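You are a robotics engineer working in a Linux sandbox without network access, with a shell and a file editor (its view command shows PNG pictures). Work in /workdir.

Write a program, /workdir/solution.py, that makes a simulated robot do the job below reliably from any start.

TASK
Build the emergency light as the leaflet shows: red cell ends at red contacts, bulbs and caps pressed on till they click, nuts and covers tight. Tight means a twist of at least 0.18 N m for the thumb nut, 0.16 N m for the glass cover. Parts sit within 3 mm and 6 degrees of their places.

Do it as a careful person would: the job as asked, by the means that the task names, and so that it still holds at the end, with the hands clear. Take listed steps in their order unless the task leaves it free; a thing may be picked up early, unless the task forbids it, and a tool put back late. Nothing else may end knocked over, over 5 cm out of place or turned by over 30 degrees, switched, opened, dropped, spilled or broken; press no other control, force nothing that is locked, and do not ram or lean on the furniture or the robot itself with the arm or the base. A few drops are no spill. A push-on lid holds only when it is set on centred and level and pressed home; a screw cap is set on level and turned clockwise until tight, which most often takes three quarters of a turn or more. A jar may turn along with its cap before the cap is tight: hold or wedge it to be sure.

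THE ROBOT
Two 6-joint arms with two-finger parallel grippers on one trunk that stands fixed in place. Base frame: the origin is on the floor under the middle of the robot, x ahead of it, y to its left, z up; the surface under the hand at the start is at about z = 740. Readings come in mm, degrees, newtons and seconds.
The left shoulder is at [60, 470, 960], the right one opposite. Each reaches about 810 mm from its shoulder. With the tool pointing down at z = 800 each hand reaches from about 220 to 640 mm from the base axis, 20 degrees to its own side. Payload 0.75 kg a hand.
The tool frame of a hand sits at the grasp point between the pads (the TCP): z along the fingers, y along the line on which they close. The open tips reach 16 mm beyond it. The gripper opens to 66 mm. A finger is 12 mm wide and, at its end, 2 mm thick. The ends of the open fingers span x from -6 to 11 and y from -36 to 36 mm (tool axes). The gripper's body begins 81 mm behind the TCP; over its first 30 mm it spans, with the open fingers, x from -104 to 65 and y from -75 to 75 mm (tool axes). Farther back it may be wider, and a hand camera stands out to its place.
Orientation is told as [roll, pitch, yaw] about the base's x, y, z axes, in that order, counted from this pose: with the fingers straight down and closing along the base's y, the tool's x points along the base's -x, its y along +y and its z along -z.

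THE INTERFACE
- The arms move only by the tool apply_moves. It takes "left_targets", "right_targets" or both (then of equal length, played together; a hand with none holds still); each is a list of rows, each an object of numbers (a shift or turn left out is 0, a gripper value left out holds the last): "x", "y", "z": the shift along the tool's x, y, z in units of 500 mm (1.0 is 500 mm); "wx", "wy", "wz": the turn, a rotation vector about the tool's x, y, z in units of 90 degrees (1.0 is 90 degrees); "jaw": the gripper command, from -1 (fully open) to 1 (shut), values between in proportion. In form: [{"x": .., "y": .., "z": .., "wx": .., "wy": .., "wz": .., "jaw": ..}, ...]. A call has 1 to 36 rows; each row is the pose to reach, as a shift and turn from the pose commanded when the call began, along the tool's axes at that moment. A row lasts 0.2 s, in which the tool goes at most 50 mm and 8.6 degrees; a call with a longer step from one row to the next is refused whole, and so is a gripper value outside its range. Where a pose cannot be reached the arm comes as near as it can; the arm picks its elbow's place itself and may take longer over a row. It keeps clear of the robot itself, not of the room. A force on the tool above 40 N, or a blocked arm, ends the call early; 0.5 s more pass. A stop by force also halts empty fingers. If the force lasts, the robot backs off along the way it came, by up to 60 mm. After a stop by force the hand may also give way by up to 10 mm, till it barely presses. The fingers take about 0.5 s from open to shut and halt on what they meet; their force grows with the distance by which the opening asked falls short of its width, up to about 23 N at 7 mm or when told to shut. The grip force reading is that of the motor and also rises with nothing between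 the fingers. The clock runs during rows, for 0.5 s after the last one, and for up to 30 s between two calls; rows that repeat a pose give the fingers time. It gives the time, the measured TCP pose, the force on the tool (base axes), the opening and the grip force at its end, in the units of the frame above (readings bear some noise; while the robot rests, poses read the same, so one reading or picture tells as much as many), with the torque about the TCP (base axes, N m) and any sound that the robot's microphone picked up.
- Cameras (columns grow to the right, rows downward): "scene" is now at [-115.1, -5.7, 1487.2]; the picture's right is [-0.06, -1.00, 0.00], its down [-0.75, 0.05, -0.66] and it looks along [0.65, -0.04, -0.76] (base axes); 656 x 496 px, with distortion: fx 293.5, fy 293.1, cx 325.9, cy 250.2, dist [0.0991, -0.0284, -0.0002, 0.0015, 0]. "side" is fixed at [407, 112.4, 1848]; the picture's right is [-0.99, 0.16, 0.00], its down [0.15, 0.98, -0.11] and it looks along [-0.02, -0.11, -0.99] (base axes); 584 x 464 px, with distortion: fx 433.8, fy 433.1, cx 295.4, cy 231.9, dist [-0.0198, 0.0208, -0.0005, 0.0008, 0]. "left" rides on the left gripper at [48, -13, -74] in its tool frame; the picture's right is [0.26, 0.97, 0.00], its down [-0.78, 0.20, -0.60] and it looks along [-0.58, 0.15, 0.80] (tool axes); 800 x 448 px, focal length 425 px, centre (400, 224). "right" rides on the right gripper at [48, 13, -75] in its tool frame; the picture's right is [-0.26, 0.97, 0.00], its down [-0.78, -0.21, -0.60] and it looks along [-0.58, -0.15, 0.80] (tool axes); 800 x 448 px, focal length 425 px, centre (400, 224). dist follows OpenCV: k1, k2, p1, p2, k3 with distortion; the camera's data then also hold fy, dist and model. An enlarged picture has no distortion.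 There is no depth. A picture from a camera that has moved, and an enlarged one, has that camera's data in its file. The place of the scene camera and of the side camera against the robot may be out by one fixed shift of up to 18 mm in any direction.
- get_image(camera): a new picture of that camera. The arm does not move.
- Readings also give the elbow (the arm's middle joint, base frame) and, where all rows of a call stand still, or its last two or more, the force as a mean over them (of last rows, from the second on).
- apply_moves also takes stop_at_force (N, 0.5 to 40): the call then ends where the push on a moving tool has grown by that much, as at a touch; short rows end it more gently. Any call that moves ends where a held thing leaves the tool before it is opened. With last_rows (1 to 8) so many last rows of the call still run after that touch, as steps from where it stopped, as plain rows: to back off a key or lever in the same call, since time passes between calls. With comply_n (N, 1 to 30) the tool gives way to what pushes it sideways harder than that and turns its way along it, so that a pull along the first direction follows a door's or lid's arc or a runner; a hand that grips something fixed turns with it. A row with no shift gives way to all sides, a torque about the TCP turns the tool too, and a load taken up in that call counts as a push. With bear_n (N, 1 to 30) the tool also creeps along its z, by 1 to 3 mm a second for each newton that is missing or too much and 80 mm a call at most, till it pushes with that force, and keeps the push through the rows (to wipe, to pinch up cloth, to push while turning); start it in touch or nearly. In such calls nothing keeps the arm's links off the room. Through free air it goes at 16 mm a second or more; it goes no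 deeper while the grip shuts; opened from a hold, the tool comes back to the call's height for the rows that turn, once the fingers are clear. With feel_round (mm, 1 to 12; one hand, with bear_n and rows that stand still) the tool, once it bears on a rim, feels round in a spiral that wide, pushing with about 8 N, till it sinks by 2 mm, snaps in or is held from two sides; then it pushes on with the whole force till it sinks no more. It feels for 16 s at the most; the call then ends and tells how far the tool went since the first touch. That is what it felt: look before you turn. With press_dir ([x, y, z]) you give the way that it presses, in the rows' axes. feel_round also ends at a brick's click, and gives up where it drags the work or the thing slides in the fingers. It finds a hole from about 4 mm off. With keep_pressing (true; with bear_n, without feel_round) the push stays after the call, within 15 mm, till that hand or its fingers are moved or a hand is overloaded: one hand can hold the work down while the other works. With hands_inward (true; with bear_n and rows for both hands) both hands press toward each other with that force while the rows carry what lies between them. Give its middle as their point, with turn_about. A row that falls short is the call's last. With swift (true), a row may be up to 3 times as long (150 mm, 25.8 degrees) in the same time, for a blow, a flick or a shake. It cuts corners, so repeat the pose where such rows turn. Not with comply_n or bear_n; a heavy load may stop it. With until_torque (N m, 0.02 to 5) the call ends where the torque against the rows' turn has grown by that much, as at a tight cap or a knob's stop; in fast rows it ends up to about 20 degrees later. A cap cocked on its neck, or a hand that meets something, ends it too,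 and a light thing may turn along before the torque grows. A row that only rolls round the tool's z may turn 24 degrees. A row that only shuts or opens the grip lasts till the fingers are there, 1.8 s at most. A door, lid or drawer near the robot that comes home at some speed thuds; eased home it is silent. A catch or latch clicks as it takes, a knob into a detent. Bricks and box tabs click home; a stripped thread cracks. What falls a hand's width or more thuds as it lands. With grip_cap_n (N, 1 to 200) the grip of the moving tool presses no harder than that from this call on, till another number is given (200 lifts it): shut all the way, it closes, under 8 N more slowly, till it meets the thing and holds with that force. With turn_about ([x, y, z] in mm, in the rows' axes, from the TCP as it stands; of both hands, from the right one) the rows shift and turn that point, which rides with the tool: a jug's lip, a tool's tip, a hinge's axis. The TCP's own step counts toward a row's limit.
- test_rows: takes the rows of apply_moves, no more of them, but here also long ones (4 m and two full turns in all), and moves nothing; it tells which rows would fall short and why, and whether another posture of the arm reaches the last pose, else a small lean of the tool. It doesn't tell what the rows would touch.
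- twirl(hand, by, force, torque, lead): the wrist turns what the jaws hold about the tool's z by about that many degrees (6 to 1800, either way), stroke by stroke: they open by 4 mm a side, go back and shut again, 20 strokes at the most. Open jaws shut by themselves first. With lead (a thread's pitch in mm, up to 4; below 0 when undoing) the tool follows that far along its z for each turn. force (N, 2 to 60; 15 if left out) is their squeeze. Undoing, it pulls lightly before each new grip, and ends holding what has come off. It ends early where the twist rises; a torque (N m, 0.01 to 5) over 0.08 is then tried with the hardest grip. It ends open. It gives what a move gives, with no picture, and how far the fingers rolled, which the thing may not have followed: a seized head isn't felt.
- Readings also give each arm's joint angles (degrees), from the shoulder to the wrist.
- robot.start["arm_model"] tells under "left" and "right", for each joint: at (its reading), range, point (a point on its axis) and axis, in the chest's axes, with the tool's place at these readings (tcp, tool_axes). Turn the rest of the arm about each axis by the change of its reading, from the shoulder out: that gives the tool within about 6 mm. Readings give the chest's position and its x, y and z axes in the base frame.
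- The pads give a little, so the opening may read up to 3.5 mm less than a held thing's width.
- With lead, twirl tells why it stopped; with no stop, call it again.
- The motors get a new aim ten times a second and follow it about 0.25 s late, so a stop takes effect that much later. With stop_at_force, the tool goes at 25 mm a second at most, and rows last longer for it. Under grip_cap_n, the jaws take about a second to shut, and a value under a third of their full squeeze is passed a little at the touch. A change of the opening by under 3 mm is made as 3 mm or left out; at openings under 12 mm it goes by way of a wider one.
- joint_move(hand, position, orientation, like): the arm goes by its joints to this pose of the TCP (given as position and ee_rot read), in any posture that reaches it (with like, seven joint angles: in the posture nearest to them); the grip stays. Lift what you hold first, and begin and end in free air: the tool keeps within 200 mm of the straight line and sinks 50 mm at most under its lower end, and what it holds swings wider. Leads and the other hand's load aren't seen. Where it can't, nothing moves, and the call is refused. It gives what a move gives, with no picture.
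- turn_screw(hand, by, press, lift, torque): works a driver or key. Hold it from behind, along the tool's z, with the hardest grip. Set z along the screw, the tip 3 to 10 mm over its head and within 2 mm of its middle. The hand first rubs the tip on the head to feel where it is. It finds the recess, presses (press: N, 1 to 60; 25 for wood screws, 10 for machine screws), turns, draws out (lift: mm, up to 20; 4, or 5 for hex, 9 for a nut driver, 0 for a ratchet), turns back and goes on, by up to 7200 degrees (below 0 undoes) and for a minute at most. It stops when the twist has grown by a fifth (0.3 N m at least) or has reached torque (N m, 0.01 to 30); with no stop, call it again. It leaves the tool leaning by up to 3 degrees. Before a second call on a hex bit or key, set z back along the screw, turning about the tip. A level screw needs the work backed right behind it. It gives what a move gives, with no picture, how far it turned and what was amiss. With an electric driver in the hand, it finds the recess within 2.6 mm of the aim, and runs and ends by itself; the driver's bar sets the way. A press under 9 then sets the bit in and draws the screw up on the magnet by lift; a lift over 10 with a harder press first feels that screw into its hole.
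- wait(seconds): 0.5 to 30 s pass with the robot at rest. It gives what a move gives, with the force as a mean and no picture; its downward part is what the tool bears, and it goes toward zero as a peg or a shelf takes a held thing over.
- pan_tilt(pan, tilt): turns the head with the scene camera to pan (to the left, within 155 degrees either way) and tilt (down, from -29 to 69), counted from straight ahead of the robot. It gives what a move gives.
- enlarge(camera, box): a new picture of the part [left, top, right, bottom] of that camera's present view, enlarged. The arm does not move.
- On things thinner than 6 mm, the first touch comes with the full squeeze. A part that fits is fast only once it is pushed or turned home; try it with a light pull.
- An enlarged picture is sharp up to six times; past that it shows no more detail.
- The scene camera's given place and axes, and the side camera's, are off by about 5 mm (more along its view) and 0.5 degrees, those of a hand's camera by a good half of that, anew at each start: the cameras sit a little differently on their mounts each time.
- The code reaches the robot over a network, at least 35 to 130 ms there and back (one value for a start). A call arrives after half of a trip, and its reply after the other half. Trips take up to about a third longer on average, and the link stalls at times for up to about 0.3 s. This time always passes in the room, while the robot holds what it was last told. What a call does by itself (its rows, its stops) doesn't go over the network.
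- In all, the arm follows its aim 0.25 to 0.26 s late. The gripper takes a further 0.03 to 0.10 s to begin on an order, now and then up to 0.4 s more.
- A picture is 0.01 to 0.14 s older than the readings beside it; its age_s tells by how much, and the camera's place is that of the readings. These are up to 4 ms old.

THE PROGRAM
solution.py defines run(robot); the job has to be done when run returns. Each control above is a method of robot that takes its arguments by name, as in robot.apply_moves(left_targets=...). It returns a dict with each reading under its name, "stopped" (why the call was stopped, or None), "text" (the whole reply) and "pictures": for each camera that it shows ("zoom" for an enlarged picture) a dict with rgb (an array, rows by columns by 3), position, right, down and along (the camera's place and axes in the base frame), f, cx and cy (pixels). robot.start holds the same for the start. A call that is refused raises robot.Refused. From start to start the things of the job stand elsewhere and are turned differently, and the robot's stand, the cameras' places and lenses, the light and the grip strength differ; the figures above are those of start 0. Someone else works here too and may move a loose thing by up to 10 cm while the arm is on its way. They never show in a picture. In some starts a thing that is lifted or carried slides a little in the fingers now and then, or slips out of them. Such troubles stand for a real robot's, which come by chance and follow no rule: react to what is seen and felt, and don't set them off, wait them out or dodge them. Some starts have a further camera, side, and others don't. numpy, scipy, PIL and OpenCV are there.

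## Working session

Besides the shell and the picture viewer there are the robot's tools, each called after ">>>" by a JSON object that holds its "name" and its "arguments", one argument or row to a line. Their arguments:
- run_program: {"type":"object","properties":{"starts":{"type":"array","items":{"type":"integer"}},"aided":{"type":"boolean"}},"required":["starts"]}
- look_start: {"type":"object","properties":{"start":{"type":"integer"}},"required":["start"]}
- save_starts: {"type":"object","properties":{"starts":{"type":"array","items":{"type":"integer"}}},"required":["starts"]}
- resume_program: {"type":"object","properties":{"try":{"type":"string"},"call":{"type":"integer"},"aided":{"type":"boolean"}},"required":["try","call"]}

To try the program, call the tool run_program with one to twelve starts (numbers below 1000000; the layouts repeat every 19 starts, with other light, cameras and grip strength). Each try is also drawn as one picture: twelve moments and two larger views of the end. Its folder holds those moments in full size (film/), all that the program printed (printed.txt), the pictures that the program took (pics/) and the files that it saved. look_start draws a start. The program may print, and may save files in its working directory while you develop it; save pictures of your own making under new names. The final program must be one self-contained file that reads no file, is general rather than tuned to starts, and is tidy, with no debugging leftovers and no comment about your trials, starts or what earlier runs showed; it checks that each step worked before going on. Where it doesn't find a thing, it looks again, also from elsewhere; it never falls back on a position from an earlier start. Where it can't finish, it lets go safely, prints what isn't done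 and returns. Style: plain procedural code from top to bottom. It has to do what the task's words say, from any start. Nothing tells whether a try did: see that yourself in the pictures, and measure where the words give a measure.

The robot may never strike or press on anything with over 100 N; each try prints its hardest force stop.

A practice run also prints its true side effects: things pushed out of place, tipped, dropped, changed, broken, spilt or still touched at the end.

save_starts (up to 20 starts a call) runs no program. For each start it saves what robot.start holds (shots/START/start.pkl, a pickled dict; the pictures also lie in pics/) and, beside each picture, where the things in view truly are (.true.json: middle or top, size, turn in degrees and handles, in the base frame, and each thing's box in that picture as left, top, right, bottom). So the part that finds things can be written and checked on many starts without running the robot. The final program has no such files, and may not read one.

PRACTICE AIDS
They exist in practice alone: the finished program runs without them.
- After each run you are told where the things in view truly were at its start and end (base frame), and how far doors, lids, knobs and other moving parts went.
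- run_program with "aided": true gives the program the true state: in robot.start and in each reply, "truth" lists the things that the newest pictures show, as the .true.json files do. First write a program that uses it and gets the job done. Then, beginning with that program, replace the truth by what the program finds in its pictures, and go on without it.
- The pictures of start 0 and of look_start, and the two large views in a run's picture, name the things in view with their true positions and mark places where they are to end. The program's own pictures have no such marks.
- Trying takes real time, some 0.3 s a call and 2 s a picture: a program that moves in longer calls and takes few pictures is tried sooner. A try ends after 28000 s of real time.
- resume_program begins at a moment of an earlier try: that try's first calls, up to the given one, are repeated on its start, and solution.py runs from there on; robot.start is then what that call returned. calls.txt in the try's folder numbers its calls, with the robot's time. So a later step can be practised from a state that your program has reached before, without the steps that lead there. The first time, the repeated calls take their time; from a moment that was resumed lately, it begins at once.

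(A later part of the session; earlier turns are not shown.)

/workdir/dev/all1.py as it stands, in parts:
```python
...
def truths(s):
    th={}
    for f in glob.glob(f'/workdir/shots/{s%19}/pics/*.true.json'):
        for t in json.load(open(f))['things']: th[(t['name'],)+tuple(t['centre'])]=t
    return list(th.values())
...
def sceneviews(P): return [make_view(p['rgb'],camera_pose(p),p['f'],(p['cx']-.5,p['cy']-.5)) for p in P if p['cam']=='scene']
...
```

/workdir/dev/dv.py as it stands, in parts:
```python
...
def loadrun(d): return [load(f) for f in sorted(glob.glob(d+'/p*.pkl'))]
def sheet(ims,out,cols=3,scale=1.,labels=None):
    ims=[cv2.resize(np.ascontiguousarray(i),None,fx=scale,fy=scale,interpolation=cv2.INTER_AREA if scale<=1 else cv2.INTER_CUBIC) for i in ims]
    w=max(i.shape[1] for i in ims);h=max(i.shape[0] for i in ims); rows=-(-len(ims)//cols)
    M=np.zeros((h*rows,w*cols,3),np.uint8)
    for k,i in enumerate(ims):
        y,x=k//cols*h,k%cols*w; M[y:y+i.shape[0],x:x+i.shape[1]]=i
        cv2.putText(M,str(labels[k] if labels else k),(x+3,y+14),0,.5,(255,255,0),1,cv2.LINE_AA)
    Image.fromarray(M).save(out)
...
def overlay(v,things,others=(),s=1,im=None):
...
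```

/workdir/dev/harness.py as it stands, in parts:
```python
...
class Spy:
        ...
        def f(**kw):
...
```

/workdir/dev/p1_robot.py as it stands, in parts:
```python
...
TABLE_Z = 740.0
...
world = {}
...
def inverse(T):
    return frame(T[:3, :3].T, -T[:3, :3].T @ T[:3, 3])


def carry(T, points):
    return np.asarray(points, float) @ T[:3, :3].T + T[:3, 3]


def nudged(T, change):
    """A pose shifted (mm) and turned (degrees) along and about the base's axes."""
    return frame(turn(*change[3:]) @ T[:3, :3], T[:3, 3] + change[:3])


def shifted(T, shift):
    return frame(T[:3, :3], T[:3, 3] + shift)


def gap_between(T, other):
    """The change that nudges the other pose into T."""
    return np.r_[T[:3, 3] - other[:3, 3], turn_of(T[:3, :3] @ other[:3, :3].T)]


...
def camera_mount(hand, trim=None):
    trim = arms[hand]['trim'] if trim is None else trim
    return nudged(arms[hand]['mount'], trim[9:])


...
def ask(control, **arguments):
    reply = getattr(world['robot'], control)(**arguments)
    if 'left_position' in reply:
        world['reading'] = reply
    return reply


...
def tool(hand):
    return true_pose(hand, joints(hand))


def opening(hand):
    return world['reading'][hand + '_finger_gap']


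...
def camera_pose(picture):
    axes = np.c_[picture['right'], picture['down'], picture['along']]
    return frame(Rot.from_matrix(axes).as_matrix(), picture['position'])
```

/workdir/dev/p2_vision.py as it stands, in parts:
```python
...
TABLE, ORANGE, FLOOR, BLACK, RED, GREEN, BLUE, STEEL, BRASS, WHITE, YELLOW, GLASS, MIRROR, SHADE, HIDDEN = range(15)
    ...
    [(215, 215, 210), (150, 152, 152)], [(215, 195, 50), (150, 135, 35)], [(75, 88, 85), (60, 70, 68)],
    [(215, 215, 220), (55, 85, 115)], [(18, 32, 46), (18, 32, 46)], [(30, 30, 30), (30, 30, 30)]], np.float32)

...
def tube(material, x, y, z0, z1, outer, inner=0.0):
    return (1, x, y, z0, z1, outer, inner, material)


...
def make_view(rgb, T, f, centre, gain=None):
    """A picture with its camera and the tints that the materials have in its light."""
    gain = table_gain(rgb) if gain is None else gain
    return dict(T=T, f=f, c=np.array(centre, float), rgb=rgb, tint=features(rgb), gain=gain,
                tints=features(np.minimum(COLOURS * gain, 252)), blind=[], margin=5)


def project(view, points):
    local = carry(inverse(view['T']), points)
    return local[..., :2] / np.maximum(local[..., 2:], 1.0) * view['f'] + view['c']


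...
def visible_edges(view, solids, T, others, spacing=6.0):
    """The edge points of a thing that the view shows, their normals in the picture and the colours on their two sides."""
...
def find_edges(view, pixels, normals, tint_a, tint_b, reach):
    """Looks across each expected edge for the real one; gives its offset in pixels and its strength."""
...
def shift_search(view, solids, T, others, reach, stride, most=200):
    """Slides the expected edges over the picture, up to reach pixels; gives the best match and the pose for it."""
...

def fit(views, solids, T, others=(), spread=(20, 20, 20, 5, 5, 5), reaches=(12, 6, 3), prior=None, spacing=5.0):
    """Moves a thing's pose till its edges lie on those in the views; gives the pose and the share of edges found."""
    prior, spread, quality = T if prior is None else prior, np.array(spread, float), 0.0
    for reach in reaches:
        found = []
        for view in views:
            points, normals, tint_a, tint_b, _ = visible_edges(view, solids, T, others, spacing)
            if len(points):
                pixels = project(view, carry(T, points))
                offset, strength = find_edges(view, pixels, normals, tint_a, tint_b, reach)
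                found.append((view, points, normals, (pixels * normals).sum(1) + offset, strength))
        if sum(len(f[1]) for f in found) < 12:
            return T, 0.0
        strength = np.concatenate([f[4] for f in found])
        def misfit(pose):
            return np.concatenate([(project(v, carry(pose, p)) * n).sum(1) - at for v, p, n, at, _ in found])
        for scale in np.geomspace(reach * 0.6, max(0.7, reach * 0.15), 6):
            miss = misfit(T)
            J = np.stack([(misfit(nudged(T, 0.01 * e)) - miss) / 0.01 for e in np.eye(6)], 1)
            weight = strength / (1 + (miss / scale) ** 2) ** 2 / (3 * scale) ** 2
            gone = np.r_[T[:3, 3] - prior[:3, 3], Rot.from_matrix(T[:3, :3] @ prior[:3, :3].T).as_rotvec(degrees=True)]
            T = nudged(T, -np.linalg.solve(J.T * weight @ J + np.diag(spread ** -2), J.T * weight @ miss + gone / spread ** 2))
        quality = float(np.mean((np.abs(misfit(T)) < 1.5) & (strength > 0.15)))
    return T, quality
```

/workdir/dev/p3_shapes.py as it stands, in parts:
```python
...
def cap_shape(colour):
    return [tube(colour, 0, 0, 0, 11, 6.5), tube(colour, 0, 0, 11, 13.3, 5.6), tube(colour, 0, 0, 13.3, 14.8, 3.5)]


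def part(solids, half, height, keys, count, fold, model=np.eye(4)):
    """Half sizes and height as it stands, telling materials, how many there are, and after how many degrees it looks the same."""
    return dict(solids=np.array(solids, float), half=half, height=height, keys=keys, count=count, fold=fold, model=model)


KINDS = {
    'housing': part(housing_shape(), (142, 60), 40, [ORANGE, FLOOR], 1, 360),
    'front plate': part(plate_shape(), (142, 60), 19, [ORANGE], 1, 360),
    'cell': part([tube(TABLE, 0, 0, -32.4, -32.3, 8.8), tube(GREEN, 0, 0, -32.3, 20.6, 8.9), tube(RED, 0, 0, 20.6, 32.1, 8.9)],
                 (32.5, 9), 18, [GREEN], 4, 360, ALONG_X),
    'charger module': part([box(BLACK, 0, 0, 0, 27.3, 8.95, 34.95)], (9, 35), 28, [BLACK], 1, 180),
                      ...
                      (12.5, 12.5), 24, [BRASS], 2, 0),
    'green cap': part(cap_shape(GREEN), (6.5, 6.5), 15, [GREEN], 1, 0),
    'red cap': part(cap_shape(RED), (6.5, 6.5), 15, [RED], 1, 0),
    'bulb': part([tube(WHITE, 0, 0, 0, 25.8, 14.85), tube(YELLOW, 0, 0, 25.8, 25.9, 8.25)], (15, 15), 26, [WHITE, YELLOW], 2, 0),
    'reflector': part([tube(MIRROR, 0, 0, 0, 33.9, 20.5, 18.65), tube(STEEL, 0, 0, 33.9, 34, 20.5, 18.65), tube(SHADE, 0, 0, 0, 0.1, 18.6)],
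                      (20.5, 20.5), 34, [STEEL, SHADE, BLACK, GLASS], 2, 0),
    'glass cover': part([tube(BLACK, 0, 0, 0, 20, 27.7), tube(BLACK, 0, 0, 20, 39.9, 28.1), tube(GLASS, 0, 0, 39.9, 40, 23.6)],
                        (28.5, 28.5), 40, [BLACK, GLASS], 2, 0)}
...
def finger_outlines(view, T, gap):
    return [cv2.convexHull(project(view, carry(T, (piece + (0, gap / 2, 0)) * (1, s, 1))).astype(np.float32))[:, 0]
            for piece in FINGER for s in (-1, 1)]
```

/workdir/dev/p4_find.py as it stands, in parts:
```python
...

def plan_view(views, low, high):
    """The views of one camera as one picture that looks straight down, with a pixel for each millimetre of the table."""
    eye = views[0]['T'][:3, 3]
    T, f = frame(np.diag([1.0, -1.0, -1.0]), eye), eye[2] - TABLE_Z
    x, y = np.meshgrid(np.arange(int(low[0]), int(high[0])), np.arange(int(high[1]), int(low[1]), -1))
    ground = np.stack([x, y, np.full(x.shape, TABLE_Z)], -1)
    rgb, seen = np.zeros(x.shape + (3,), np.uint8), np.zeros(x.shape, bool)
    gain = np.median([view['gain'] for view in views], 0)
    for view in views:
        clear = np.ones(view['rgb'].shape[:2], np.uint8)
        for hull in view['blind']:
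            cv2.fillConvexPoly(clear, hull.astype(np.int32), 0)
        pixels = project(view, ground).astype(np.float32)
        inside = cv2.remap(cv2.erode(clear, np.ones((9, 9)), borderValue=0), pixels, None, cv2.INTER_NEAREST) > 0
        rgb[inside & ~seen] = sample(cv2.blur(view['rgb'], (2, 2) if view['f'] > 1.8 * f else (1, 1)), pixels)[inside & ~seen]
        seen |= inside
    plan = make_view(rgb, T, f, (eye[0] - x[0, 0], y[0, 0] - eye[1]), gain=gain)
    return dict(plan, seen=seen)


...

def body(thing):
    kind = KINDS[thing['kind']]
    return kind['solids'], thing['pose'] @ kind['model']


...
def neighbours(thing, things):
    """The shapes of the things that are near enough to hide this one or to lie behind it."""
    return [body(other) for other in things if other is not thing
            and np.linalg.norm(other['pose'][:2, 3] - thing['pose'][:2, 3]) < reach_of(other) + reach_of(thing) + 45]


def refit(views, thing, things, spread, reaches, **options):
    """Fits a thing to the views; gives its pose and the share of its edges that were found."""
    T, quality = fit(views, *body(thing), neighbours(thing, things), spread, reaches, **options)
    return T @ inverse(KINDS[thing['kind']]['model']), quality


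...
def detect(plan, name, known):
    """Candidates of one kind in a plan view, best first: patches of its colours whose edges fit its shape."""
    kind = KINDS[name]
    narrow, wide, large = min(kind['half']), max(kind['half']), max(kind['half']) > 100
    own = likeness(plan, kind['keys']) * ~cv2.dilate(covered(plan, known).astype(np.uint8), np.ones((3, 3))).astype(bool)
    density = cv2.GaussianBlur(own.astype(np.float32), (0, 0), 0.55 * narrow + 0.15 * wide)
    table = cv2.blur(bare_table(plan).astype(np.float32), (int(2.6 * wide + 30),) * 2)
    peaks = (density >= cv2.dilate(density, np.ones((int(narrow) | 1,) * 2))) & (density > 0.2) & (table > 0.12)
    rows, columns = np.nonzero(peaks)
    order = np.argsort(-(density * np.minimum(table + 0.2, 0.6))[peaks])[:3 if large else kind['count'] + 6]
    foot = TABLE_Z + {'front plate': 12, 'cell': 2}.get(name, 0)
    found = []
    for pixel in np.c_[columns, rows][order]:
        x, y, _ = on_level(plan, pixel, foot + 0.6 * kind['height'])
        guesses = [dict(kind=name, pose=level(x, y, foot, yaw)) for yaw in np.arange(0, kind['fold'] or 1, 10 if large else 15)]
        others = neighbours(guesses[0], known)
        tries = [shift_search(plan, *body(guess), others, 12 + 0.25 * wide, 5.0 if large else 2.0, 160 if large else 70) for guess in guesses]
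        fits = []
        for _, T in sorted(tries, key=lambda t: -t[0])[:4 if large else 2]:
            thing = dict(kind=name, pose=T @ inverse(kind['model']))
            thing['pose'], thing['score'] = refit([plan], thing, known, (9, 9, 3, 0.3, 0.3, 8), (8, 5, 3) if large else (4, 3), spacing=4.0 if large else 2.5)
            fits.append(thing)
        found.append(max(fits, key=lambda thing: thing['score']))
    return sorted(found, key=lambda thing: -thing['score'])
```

View /workdir/v/a.png

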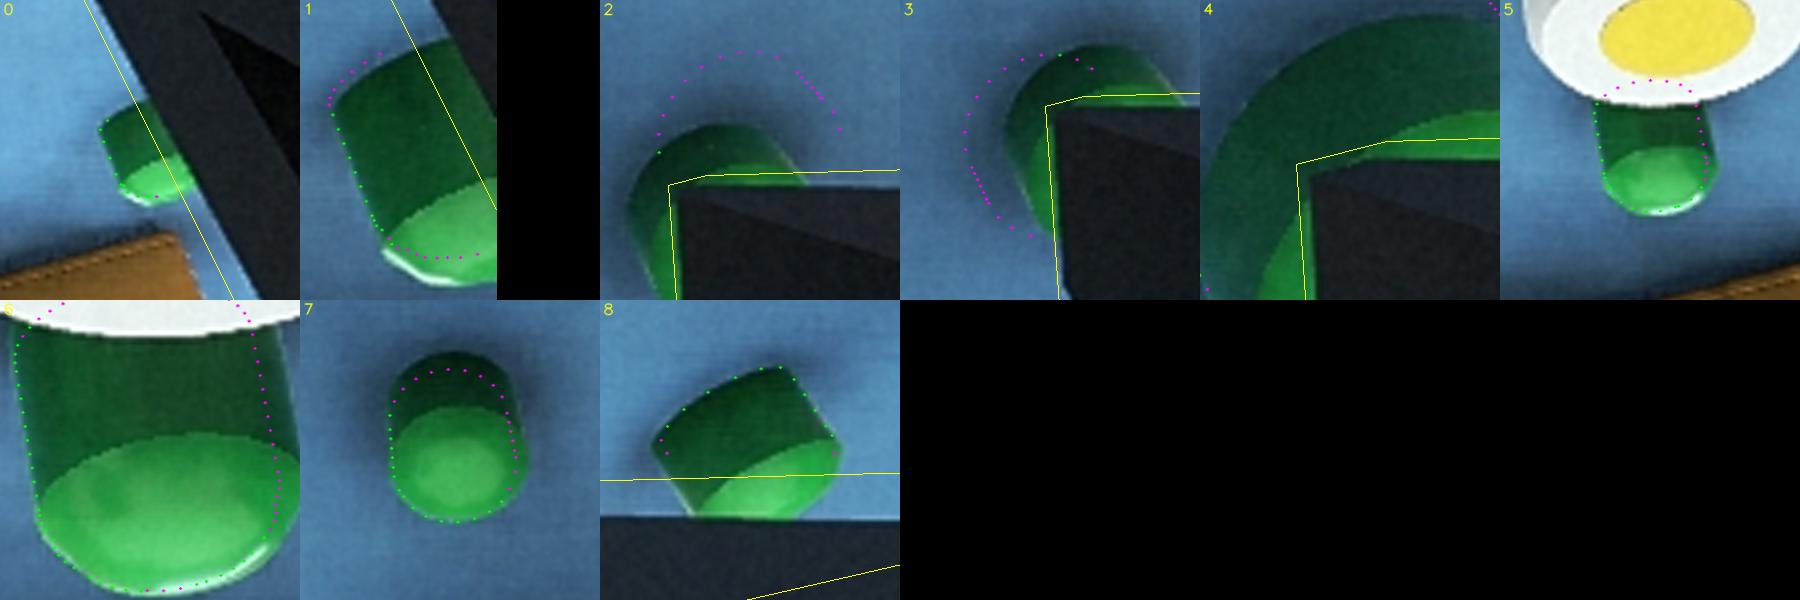

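```bash
cd /workdir && python - <<'E'
s=open('dev/p3_shapes.py').read()
s=s.replace("[tube(colour, 0, 0, 0, 11, 6.5), tube(colour, 0, 0, 11, 13.3, 5.6), tube(colour, 0, 0, 13.3, 14.8, 3.5)]","[tube(colour, 0, 0, 0, 15, 7.7), tube(colour, 0, 0, 15, 16.8, 6), tube(colour, 0, 0, 16.8, 18, 3.5)]")
s=s.replace("(6.5, 6.5), 15","(7.7, 7.7), 18")
s=s.replace("def part(solids, half, height, keys, count, fold, model=np.eye(4)):","def part(solids, half, height, keys, count, fold, model=np.eye(4), rough=None):")
s=s.replace("return dict(solids=np.array(solids, float), half=half","return dict(solids=np.array(solids, float), rough=np.array(rough or solids, float), half=half")
a=s.index("    'reflector': part("); b=s.index("    'glass cover'")
s=s[:a]+"""    'reflector': part([tube(MIRROR, 0, 0, 0, 33.9, 20.5, 19.6), tube(SHADE, 0, 0, 0, 33.9, 19.6, 18.65), tube(STEEL, 0, 0, 33.9, 34, 20.5, 18.65)],
                      (20.5, 20.5), 34, [STEEL, SHADE, BLACK, GLASS], 2, 0, rough=[tube(TABLE, 0, 0, 0, 33.9, 19.4), tube(SHADE, 0, 0, 33.9, 34, 19.4)]),
"""+s[b:]
open('dev/p3_shapes.py','w').write(s)
s=open('dev/p2_vision.py').read()
s=s.replace("[(215, 215, 220), (55, 85, 115)], [(18, 32, 46), (18, 32, 46)]","[(70, 115, 160), (70, 115, 160)], [(40, 50, 60), (40, 55, 72)]")
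a=s.index('def fit(')
s=s[:a]+'''def fit(views, solids, T, others=(), spread=(20, 20, 20, 5, 5, 5), reaches=(12, 6, 3), prior=None, spacing=5.0):
    """Moves a shape till its edges lie on those in the views; gives the pose, the share of edges found and how well they fix it."""
    prior, spread = T if prior is None else prior, np.array(spread, float)
    for reach in reaches:
        found = []
        for view in views:
            points, normals, tint_a, tint_b, _ = visible_edges(view, solids, T, others, spacing)
            if len(points):
                pixels = project(view, carry(T, points))
                offset, strength = find_edges(view, pixels, normals, tint_a, tint_b, reach)
                found.append((view, points, normals, (pixels * normals).sum(1) + offset, strength))
        if sum(len(f[1]) for f in found) < 12:
            return prior, 0.0, np.zeros((6, 6))
        strength = np.concatenate([f[4] for f in found])

        def misfit(pose):
            return np.concatenate([(project(v, carry(pose, p)) * n).sum(1) - at for v, p, n, at, _ in found])
        for scale in np.geomspace(reach * 0.6, max(0.7, reach * 0.15), 5):
            miss = misfit(T)
            J = np.stack([(misfit(nudged(T, 0.01 * e)) - miss) / 0.01 for e in np.eye(6)], 1)
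            weight = strength / (1 + (miss / scale) ** 2) ** 2 / (3 * scale) ** 2
            firmness = J.T * weight @ J
            T = nudged(T, -np.linalg.solve(firmness + np.diag(spread ** -2), J.T * weight @ miss + gap_between(T, prior) / spread ** 2))
    return T, float(np.sum((np.abs(misfit(T)) < 1.5) & (strength > 0.15)) / (len(strength) + 4)), firmness
'''
open('dev/p2_vision.py','w').write(s)
s=open('dev/p4_find.py').read()
s=s.replace("""    x, y = np.meshgrid(np.arange(int(low[0]), int(high[0])),""","""    nearest = max(low[0], eye[0] + (PLATFORM_X + 3 - eye[0]) * f / max(eye[2] - PLATFORM_Z, 1) if eye[0] < PLATFORM_X else PLATFORM_X)
    x, y = np.meshgrid(np.arange(int(min(nearest, high[0] - 40)), int(high[0])),""")
s=s.replace("""    return dict(plan, seen=seen)""","""    return dict(plan, seen=seen, rough=True)""")
s=s.replace("def plan_view(","PLATFORM_X, PLATFORM_Z = 172.0, 833.0\n\n\ndef plan_view(")
s=s.replace('''def body(thing):
    kind = KINDS[thing['kind']]
    return kind['solids'], thing['pose'] @ kind['model']''','''def body(thing, rough=False):
    kind = KINDS[thing['kind']]
    return kind['rough' if rough else 'solids'], thing['pose'] @ kind['model']''')
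s=s.replace('''    T, quality = fit(views, *body(thing), neighbours(thing, things), spread, reaches, **options)''','''    T, quality, _ = fit(views, *body(thing, 'rough' in views[0]), neighbours(thing, things), spread, reaches, **options)''')
s=s.replace("shift_search(plan, *body(guess), others","shift_search(plan, *body(guess, True), others")
s=s.replace("(9, 9, 3, 0.3, 0.3, 8), (8, 5, 3) if large else (4, 3), spacing=4.0 if large else 2.5)","(30, 30, 30, 0.3, 0.3, 8) if large else (9, 9, 3, 0.3, 0.3, 8),\n                                                  (10, 7, 5, 3) if large else (4, 3), spacing=4.0 if large else 2.5)")
s+='''

def overlap(thing, other):
    """Whether two things would stand in each other."""
    for a, b in ((thing, other), (other, thing)):
        inside = np.abs(carry(inverse(b['pose']), a['pose'][:3, 3])[:2]) - KINDS[b['kind']]['half']
        if inside.max() < 0.6 * min(KINDS[a['kind']]['half']) and not (min(KINDS[b['kind']]['half']) > 50 and inside[0] > -25):
            return True
    return False


def recognise(plan, names, known):
    """The things of these kinds that a plan view shows besides the known ones: the surest are taken first."""
    found = []
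    for group in [['housing'], ['front plate'], ['glass cover', 'cell', 'bulb', 'mains terminal', 'surge module'],
                  ['charger module', 'thumb nut', 'green cap', 'red cap', 'reflector']]:
        candidates = [thing for name in group if name in names for thing in detect(plan, name, known + found)]
        for thing in sorted(candidates, key=lambda thing: -thing['score']):
            room = KINDS[thing['kind']]['count'] - sum(other['kind'] == thing['kind'] for other in known + found)
            if room > 0 and thing['score'] > 0.5 and not any(overlap(thing, other) for other in known + found):
                found.append(thing)
    return found


def scene_views():
    """Enlarged pictures of the scene camera that together cover the table."""
    camera = world['robot'].start['pictures']['scene']
    corners = carry(inverse(camera_pose(camera)), [(x, y, TABLE_Z) for x in (175, 500, 830) for y in (-620, 0, 720)])
    lens = np.array([[camera['f'], 0, camera['cx']], [0, camera['f'], camera['cy']], [0, 0, 1]])
    pixels = cv2.projectPoints(corners, np.zeros(3), np.zeros(3), lens, np.array(camera.get('dist', np.zeros(5))))[0][:, 0]
    size = np.array(camera['rgb'].shape[1::-1])
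    low, high = np.maximum(pixels.min(0), 0), np.minimum(pixels.max(0), size)
    tiles = np.ceil((high - low) / (0.72 * camera['f'])).astype(int)
    views = []
    for tile in np.ndindex(*tiles):
        corner = low + (high - low) * tile / tiles
        area = np.r_[np.maximum(corner - 3, 0), np.minimum(corner + (high - low) / tiles + 3, size)]
        picture = ask('enlarge', camera='scene', box=area.tolist())['pictures']['zoom']
        views.append(make_view(picture['rgb'], shifted(camera_pose(picture), world['scene_shift']), picture['f'], (picture['cx'] - 0.5, picture['cy'] - 0.5)))
    return views


def hand_view(hand):
    picture = ask('get_image', camera=hand)['pictures'][hand]
    view = make_view(picture['rgb'], tool(hand) @ camera_mount(hand), picture['f'], (picture['cx'] - 0.5, picture['cy'] - 0.5))
    view['blind'] = finger_outlines(view, tool(hand), opening(hand))
    return view
'''
open('dev/p4_find.py','w').write(s)
E
cat > dev/t10.py <<'E'
exec(open('dev/all1.py').read())
ims=[]
for s in map(int,sys.argv[1:]):
    V=sceneviews(loadrun(f'runs/014_start{s}')); pl=plan_view(V,(170,-560),(860,700)); t=time.time()
    H=recognise(pl,['housing'],[])[0]; TH=truths(s); tr=[x for x in TH if 'housing' in x['name']][0]
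    sh=np.r_[tr['centre'][:2],740]-H['pose'][:3,3]
    for v in V: v['T']=shifted(v['T'],sh)
    pl=plan_view(V,(170,-560),(860,700)); known=recognise(pl,list(KINDS),[]); o=''
    for th in known:
        c=[x for x in TH if th['kind'] in x['name']]; e=min([np.linalg.norm(th['pose'][:2,3]-x['centre'][:2]) for x in c] or [99])
        o+=' %s %.2f'%(th['kind'][:3],th['score'])+(' e%.0f'%e if 6<e<99 else '')
    print(s,sh,len(known),'%.1fs'%(time.time()-t),o)
    im=pl['rgb'].copy()
    for th in known: im=overlay(pl,[body(th,True)],neighbours(th,known),im=im)
    ims.append(np.rot90(im)[100:,100:-60])
sheet(ims,'v/a.png',2,.85)
E
python dev/t10.py 0 20 40 60 80 100 120 140 160 180
```

```text
0 [ -5.31   4.99 -22.94] 17 11.4s  hou 0.96 mai 0.97 gla 0.97 gla 0.96 bul 0.94 cel 0.92 sur 0.90 bul 0.89 cel 0.86 cel 0.86 cel 0.80 cha 0.95 thu 0.92 ref 0.92 thu 0.90 gre 0.69 red 0.53
20 [  4.89   2.53 -17.96] 16 11.2s  hou 0.96 gla 0.94 e89 bul 0.94 gla 0.93 bul 0.92 sur 0.91 cel 0.89 e6 cel 0.88 e7 cel 0.87 cel 0.68 cha 0.95 ref 0.93 thu 0.92 thu 0.92 gre 0.69 red 0.55
40 [ 4.27 -1.76 -0.67] 16 10.9s  hou 0.96 fro 0.93 gla 0.97 gla 0.94 bul 0.94 bul 0.93 sur 0.92 cel 0.89 cel 0.85 cel 0.82 e8 cel 0.69 e10 cha 0.95 thu 0.85 thu 0.84 gre 0.80 red 0.53
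60 [-15.09  10.31 -19.24] 15 11.9s  hou 0.96 gla 0.95 bul 0.94 bul 0.94 gla 0.92 cel 0.91 cel 0.90 sur 0.85 cel 0.83 e7 cel 0.79 e8 thu 0.90 thu 0.88 e6 cha 0.88 ref 0.78 red 0.55
80 [ -4.98  -8.42 -25.74] 18 12.1s  hou 0.94 fro 0.95 gla 0.97 mai 0.97 gla 0.96 bul 0.94 bul 0.94 cel 0.90 sur 0.90 cel 0.79 cel 0.68 cel 0.60 ref 0.95 e7 cha 0.94 thu 0.88 thu 0.87 gre 0.67 red 0.59
100 [-4.36 -4.32 -3.22] 17 11.9s  hou 0.94 fro 0.96 gla 0.97 mai 0.96 bul 0.94 gla 0.94 bul 0.92 cel 0.89 sur 0.88 cel 0.79 cel 0.78 e12 cel 0.76 e8 cha 0.95 thu 0.90 thu 0.90 gre 0.69 red 0.53
120 [ -8.56   0.52 -18.94] 16 11.1s  hou 0.92 fro 0.87 bul 0.93 mai 0.93 bul 0.91 sur 0.90 cel 0.79 cel 0.77 cel 0.72 ref 0.95 thu 0.92 thu 0.90 ref 0.89 gre 0.64 cha 0.58 red 0.57
140 [-3.19 -1.25 -7.39] 17 11.5s  hou 0.95 fro 0.94 cel 0.94 e10 bul 0.94 cel 0.93 e8 gla 0.93 e89 bul 0.93 gla 0.92 sur 0.89 e6 cel 0.88 cel 0.83 e7 cha 0.94 e6 thu 0.89 e6 thu 0.88 e7 ref 0.80 gre 0.73 red 0.53
160 [ 0.77 -7.45  0.58] 18 10.5s  hou 0.93 fro 0.50 e53 gla 0.96 gla 0.94 bul 0.93 bul 0.91 mai 0.90 sur 0.88 cel 0.88 cel 0.83 cel 0.80 cel 0.78 ref 0.93 thu 0.90 thu 0.86 cha 0.74 gre 0.70 red 0.57
180 [ -1.41   9.33 -19.67] 17 10.5s  hou 0.92 fro 0.89 gla 0.95 bul 0.92 sur 0.92 mai 0.90 cel 0.87 cel 0.86 e8 bul 0.84 cel 0.81 cel 0.58 e7 ref 0.94 thu 0.90 thu 0.88 gre 0.68 red 0.62 cha 0.60
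```

```bash
cd /workdir; ls; ls dev; wc -l dev/p*.py dev/harness.py dev/all1.py dev/dv.py; cat dev/p1_robot.py
```

```text
dev
mont.py
pics
runs
shots
solution.py
start0
v
all0.py
all1.py
base0.py
dv.py
e1.py
e2.py
e3.py
e4.py
e5.py
e6.py
e7.py
e8.py
h5.py
harness.py
kin.py
models0.py
mv.py
p1_robot.py
p2_vision.py
p3_shapes.py
p4_find.py
t1.py
t10.py
t11.py
t2.py
t3.py
t4.py
t5.py
t6.py
t7.py
t8.py
t9.py
vis.py
  243 dev/p1_robot.py
  230 dev/p2_vision.py
   72 dev/p3_shapes.py
  151 dev/p4_find.py
   25 dev/harness.py
   20 dev/all1.py
   59 dev/dv.py
  800 total
import cv2
import numpy as np
from scipy.optimize import least_squares
from scipy.spatial.transform import Rotation as Rot

# ---------------------------------------------------------------- poses and kinematics

HANDS = ('left', 'right')
SIDE = {'left': 1.0, 'right': -1.0}
SHOULDER = {hand: np.array([60.0, 470.0 * SIDE[hand], 960.0]) for hand in HANDS}
UPPER_ARM, FOREARM, PALM, ELBOW_BEND = 305.83, 300.05, 199.7, 11.22
TABLE_Z = 740.0
UP = np.array([0.0, 0.0, 1.0])
FINGERS_DOWN = np.diag([-1.0, 1.0, -1.0])

world = {}
arms = {hand: {} for hand in HANDS}


class Trouble(Exception):
    """A step has not worked."""


def turn(x=0.0, y=0.0, z=0.0):
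    """The rotation matrix of a rotation vector in degrees."""
    return cv2.Rodrigues(np.radians([float(x), float(y), float(z)]))[0]


def turn_of(R):
    return Rot.from_matrix(R).as_rotvec(degrees=True)


def frame(R=np.eye(3), p=(0, 0, 0)):
    T = np.eye(4)
    T[:3, :3], T[:3, 3] = R, p
    return T


def level(x, y, z, yaw=0.0):
    return frame(turn(z=yaw), (x, y, z))


def heading(T):
    return np.degrees(np.arctan2(T[1, 0] - T[0, 1], T[0, 0] + T[1, 1]))


def inverse(T):
    return frame(T[:3, :3].T, -T[:3, :3].T @ T[:3, 3])


def carry(T, points):
    return np.asarray(points, float) @ T[:3, :3].T + T[:3, 3]


def nudged(T, change):
    """A pose shifted (mm) and turned (degrees) along and about the base's axes."""
    return frame(turn(*change[3:]) @ T[:3, :3], T[:3, 3] + change[:3])


def shifted(T, shift):
    return frame(T[:3, :3], T[:3, 3] + shift)


def gap_between(T, other):
    """The change that nudges the other pose into T."""
    return np.r_[T[:3, 3] - other[:3, 3], turn_of(T[:3, :3] @ other[:3, :3].T)]


def forward(hand, q):
    s = SIDE[hand]
    swing = turn(z=-s * q[0])
    upper, fore = swing @ turn(y=q[1] + ELBOW_BEND), swing @ turn(y=q[1] + q[2])
    R = fore @ turn(z=-s * q[3]) @ turn(y=q[4]) @ turn(z=-s * q[5])
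    return frame(R, SHOULDER[hand] + upper[:, 2] * UPPER_ARM + fore[:, 2] * FOREARM + R[:, 2] * PALM)


def backward(hand, T):
    s = SIDE[hand]
    wrist = T[:3, 3] - T[:3, 2] * PALM - SHOULDER[hand]
    bend = np.arccos(np.clip((wrist @ wrist - UPPER_ARM ** 2 - FOREARM ** 2) / (2 * UPPER_ARM * FOREARM), -1, 1))
    swing = np.arctan2(wrist[1], wrist[0])
    lean = np.arctan2(np.hypot(*wrist[:2]), wrist[2]) - np.arctan2(FOREARM * np.sin(bend), UPPER_ARM + FOREARM * np.cos(bend))
    M = (turn(z=np.degrees(swing)) @ turn(y=np.degrees(lean + bend))).T @ T[:3, :3]
    q = [-s * swing, lean, bend, -s * np.arctan2(M[1, 2], M[0, 2]), np.arccos(np.clip(M[2, 2], -1, 1)), -s * np.arctan2(M[2, 1], -M[2, 0])]
    return np.degrees(q) + (0, -ELBOW_BEND, ELBOW_BEND, 0, 0, 0)


def true_pose(hand, q, trim=None):
    """Where the tool truly is at these joint readings. The trim holds six joint offsets and a shift of the shoulder."""
    trim = arms[hand]['trim'] if trim is None else trim
    return shifted(forward(hand, q + trim[:6]), trim[6:9])


def camera_mount(hand, trim=None):
    trim = arms[hand]['trim'] if trim is None else trim
    return nudged(arms[hand]['mount'], trim[9:])


def joints_for(hand, T):
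    trim = arms[hand]['trim']
    return backward(hand, shifted(T, -trim[6:9])) - trim[:6]


def reachable(hand, T):
    q = joints_for(hand, T)
    return bool((q > (-100, -40, 30, -85, 12, -168)).all() and (q < (100, 69, 160, 85, 120, 168)).all())


# ---------------------------------------------------------------- moving the arms

def ask(control, **arguments):
    reply = getattr(world['robot'], control)(**arguments)
    if 'left_position' in reply:
        world['reading'] = reply
    return reply


def read_pose(hand):
    angles = world['reading'][hand + '_ee_rot']
    return frame(Rot.from_euler('xyz', angles, degrees=True).as_matrix() @ FINGERS_DOWN, world['reading'][hand + '_position'])


def joints(hand):
    return backward(hand, read_pose(hand))


def tool(hand):
    return true_pose(hand, joints(hand))


def opening(hand):
    return world['reading'][hand + '_finger_gap']


def play_of(hand, q):
    """By how much each joint stays off its aim when it turns up and when it turns down: sag, less or plus friction."""
    outward = forward(hand, q)[:3, 2] @ turn(z=-SIDE[hand] * q[0])[:, 0]
    elbow_load = np.sin(np.radians(q[1] + q[2])) + 0.4 * outward
    shoulder_load = np.sin(np.radians(q[1] + ELBOW_BEND)) + 0.7 * elbow_load
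    return (np.array([-0.1, 0.2 * shoulder_load, 0.1 * elbow_load, -0.2, -0.22, -0.22]),
            np.array([0.1, 1.4 * shoulder_load, 0.8 * elbow_load, 0.15, 0.12, 0.18]))


def row_between(T, goal):
    step = inverse(T) @ goal
    return dict(zip(('x', 'y', 'z', 'wx', 'wy', 'wz'), np.r_[step[:3, 3] / 500, turn_of(step[:3, :3]) / 90].tolist()))


def play(hand, path, gap=None, **options):
    """Sends the arm's aim through a list of joint angles; gives the reply."""
    arm = arms[hand]
    start = forward(hand, arm['aim'])
    rows = [row_between(start, forward(hand, q)) for q in path]
    if gap is not None:
        rows = [dict(row, jaw=float(np.clip(1 - gap / 33, -1, 1))) for row in rows]
    reply = ask('apply_moves', **{hand + '_targets': rows}, **options)
    arm['aim'] = np.array(path[-1])
    if reply['stopped'] or 'out of reach' in reply['text'] or 'bear_n' in options:
        lose_aim(hand)
    return reply


def lose_aim(hand):
    """After a stop, or a control that moves by itself, the aim is known only roughly."""
    arms[hand].update(aim=joints(hand), sure=False)


def aim_at(hand, q):
    """Sets the aim anew by a joint move; only in free air."""
    T = forward(hand, q)
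    angles = Rot.from_matrix(T[:3, :3] @ FINGERS_DOWN).as_euler('xyz', degrees=True)
    ask('joint_move', hand=hand, position=T[:3, 3].tolist(), orientation=angles.tolist(), like=np.insert(q, 2, 0).tolist())
    arms[hand].update(aim=np.array(q), sure=True)


def rows_needed(hand, first, last, stride):
    poses = [forward(hand, first + (last - first) * s) for s in np.linspace(0, 1, 9)]
    steps = np.array([gap_between(a, b) for a, b in zip(poses, poses[1:])])
    return int(8 * max(np.linalg.norm(steps[:, :3], axis=1).max() / stride, np.linalg.norm(steps[:, 3:], axis=1).max() / 8)) + 1


def travel(hand, T, gap=None, stride=42.0):
    """A long move through free air, joint by joint."""
    if not arms[hand]['sure']:
        aim_at(hand, joints(hand) - np.mean(play_of(hand, joints(hand)), 0))
    goal, first = joints_for(hand, T), arms[hand]['aim']
    rising, falling = play_of(hand, goal)
    last = goal - np.where(goal > joints(hand), rising, falling)
    count = rows_needed(hand, first, last, stride)
    path = [first + (last - first) * (i + 1) / count for i in range(count)] + [last]
    for i in range(0, len(path), 36):
        if play(hand, path[i:i + 36], gap)['stopped']:
            raise Trouble(f'the {hand} hand was stopped on its way')


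def slide(hand, T, gap=None, stride=20.0, **options):
    """A short straight move that takes up the play of each joint as it goes."""
    now, aim = joints(hand), arms[hand]['aim']
    start = true_pose(hand, now)
    change = gap_between(T, start)
    count = min(int(max(np.linalg.norm(change[:3]) / stride, np.linalg.norm(change[3:]) / 5)) + 1, 35)
    path, lag = [], now - aim
    for i in range(count):
        q = joints_for(hand, nudged(start, change * (i + 1) / count))
        rising, falling = play_of(hand, q)
        edge = np.where(q > now, np.minimum(lag, rising), np.maximum(lag, falling))
        lag = lag + (edge - lag) * np.clip(np.abs(q - now) / 0.2, 0, 1) * 0.85
        path.append(q - lag)
        now = q
    return play(hand, path + path[-1:], gap, **options)


def settle(hand, T, within=0.7, tries=5):
    """Corrects the tool's place until the readings say that it is there."""
    for _ in range(tries):
        miss = gap_between(T, tool(hand))
        if np.linalg.norm(miss[:3] * (1, 1, 0.5)) < within and np.linalg.norm(miss[3:]) < within:
            return
        if slide(hand, T)['stopped']:
            raise Trouble(f'the {hand} hand met something')


def set_jaws(hand, gap):
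    play(hand, [arms[hand]['aim']] * 3, gap)
    return opening(hand)


def park(hand):
    travel(hand, frame(turn(z=30 * SIDE[hand]) @ FINGERS_DOWN, (270, 700 * SIDE[hand], 960)), 66)


def wake(robot):
    """Reads how the cameras sit on the hands; they are trimmed later."""
    world.update(robot=robot, reading=robot.start)
    for hand in HANDS:
        picture = robot.start['pictures'][hand]
        arms[hand].update(trim=np.zeros(15), mount=inverse(read_pose(hand)) @ camera_pose(picture))
        lose_aim(hand)


def camera_pose(picture):
    axes = np.c_[picture['right'], picture['down'], picture['along']]
    return frame(Rot.from_matrix(axes).as_matrix(), picture['position'])
```

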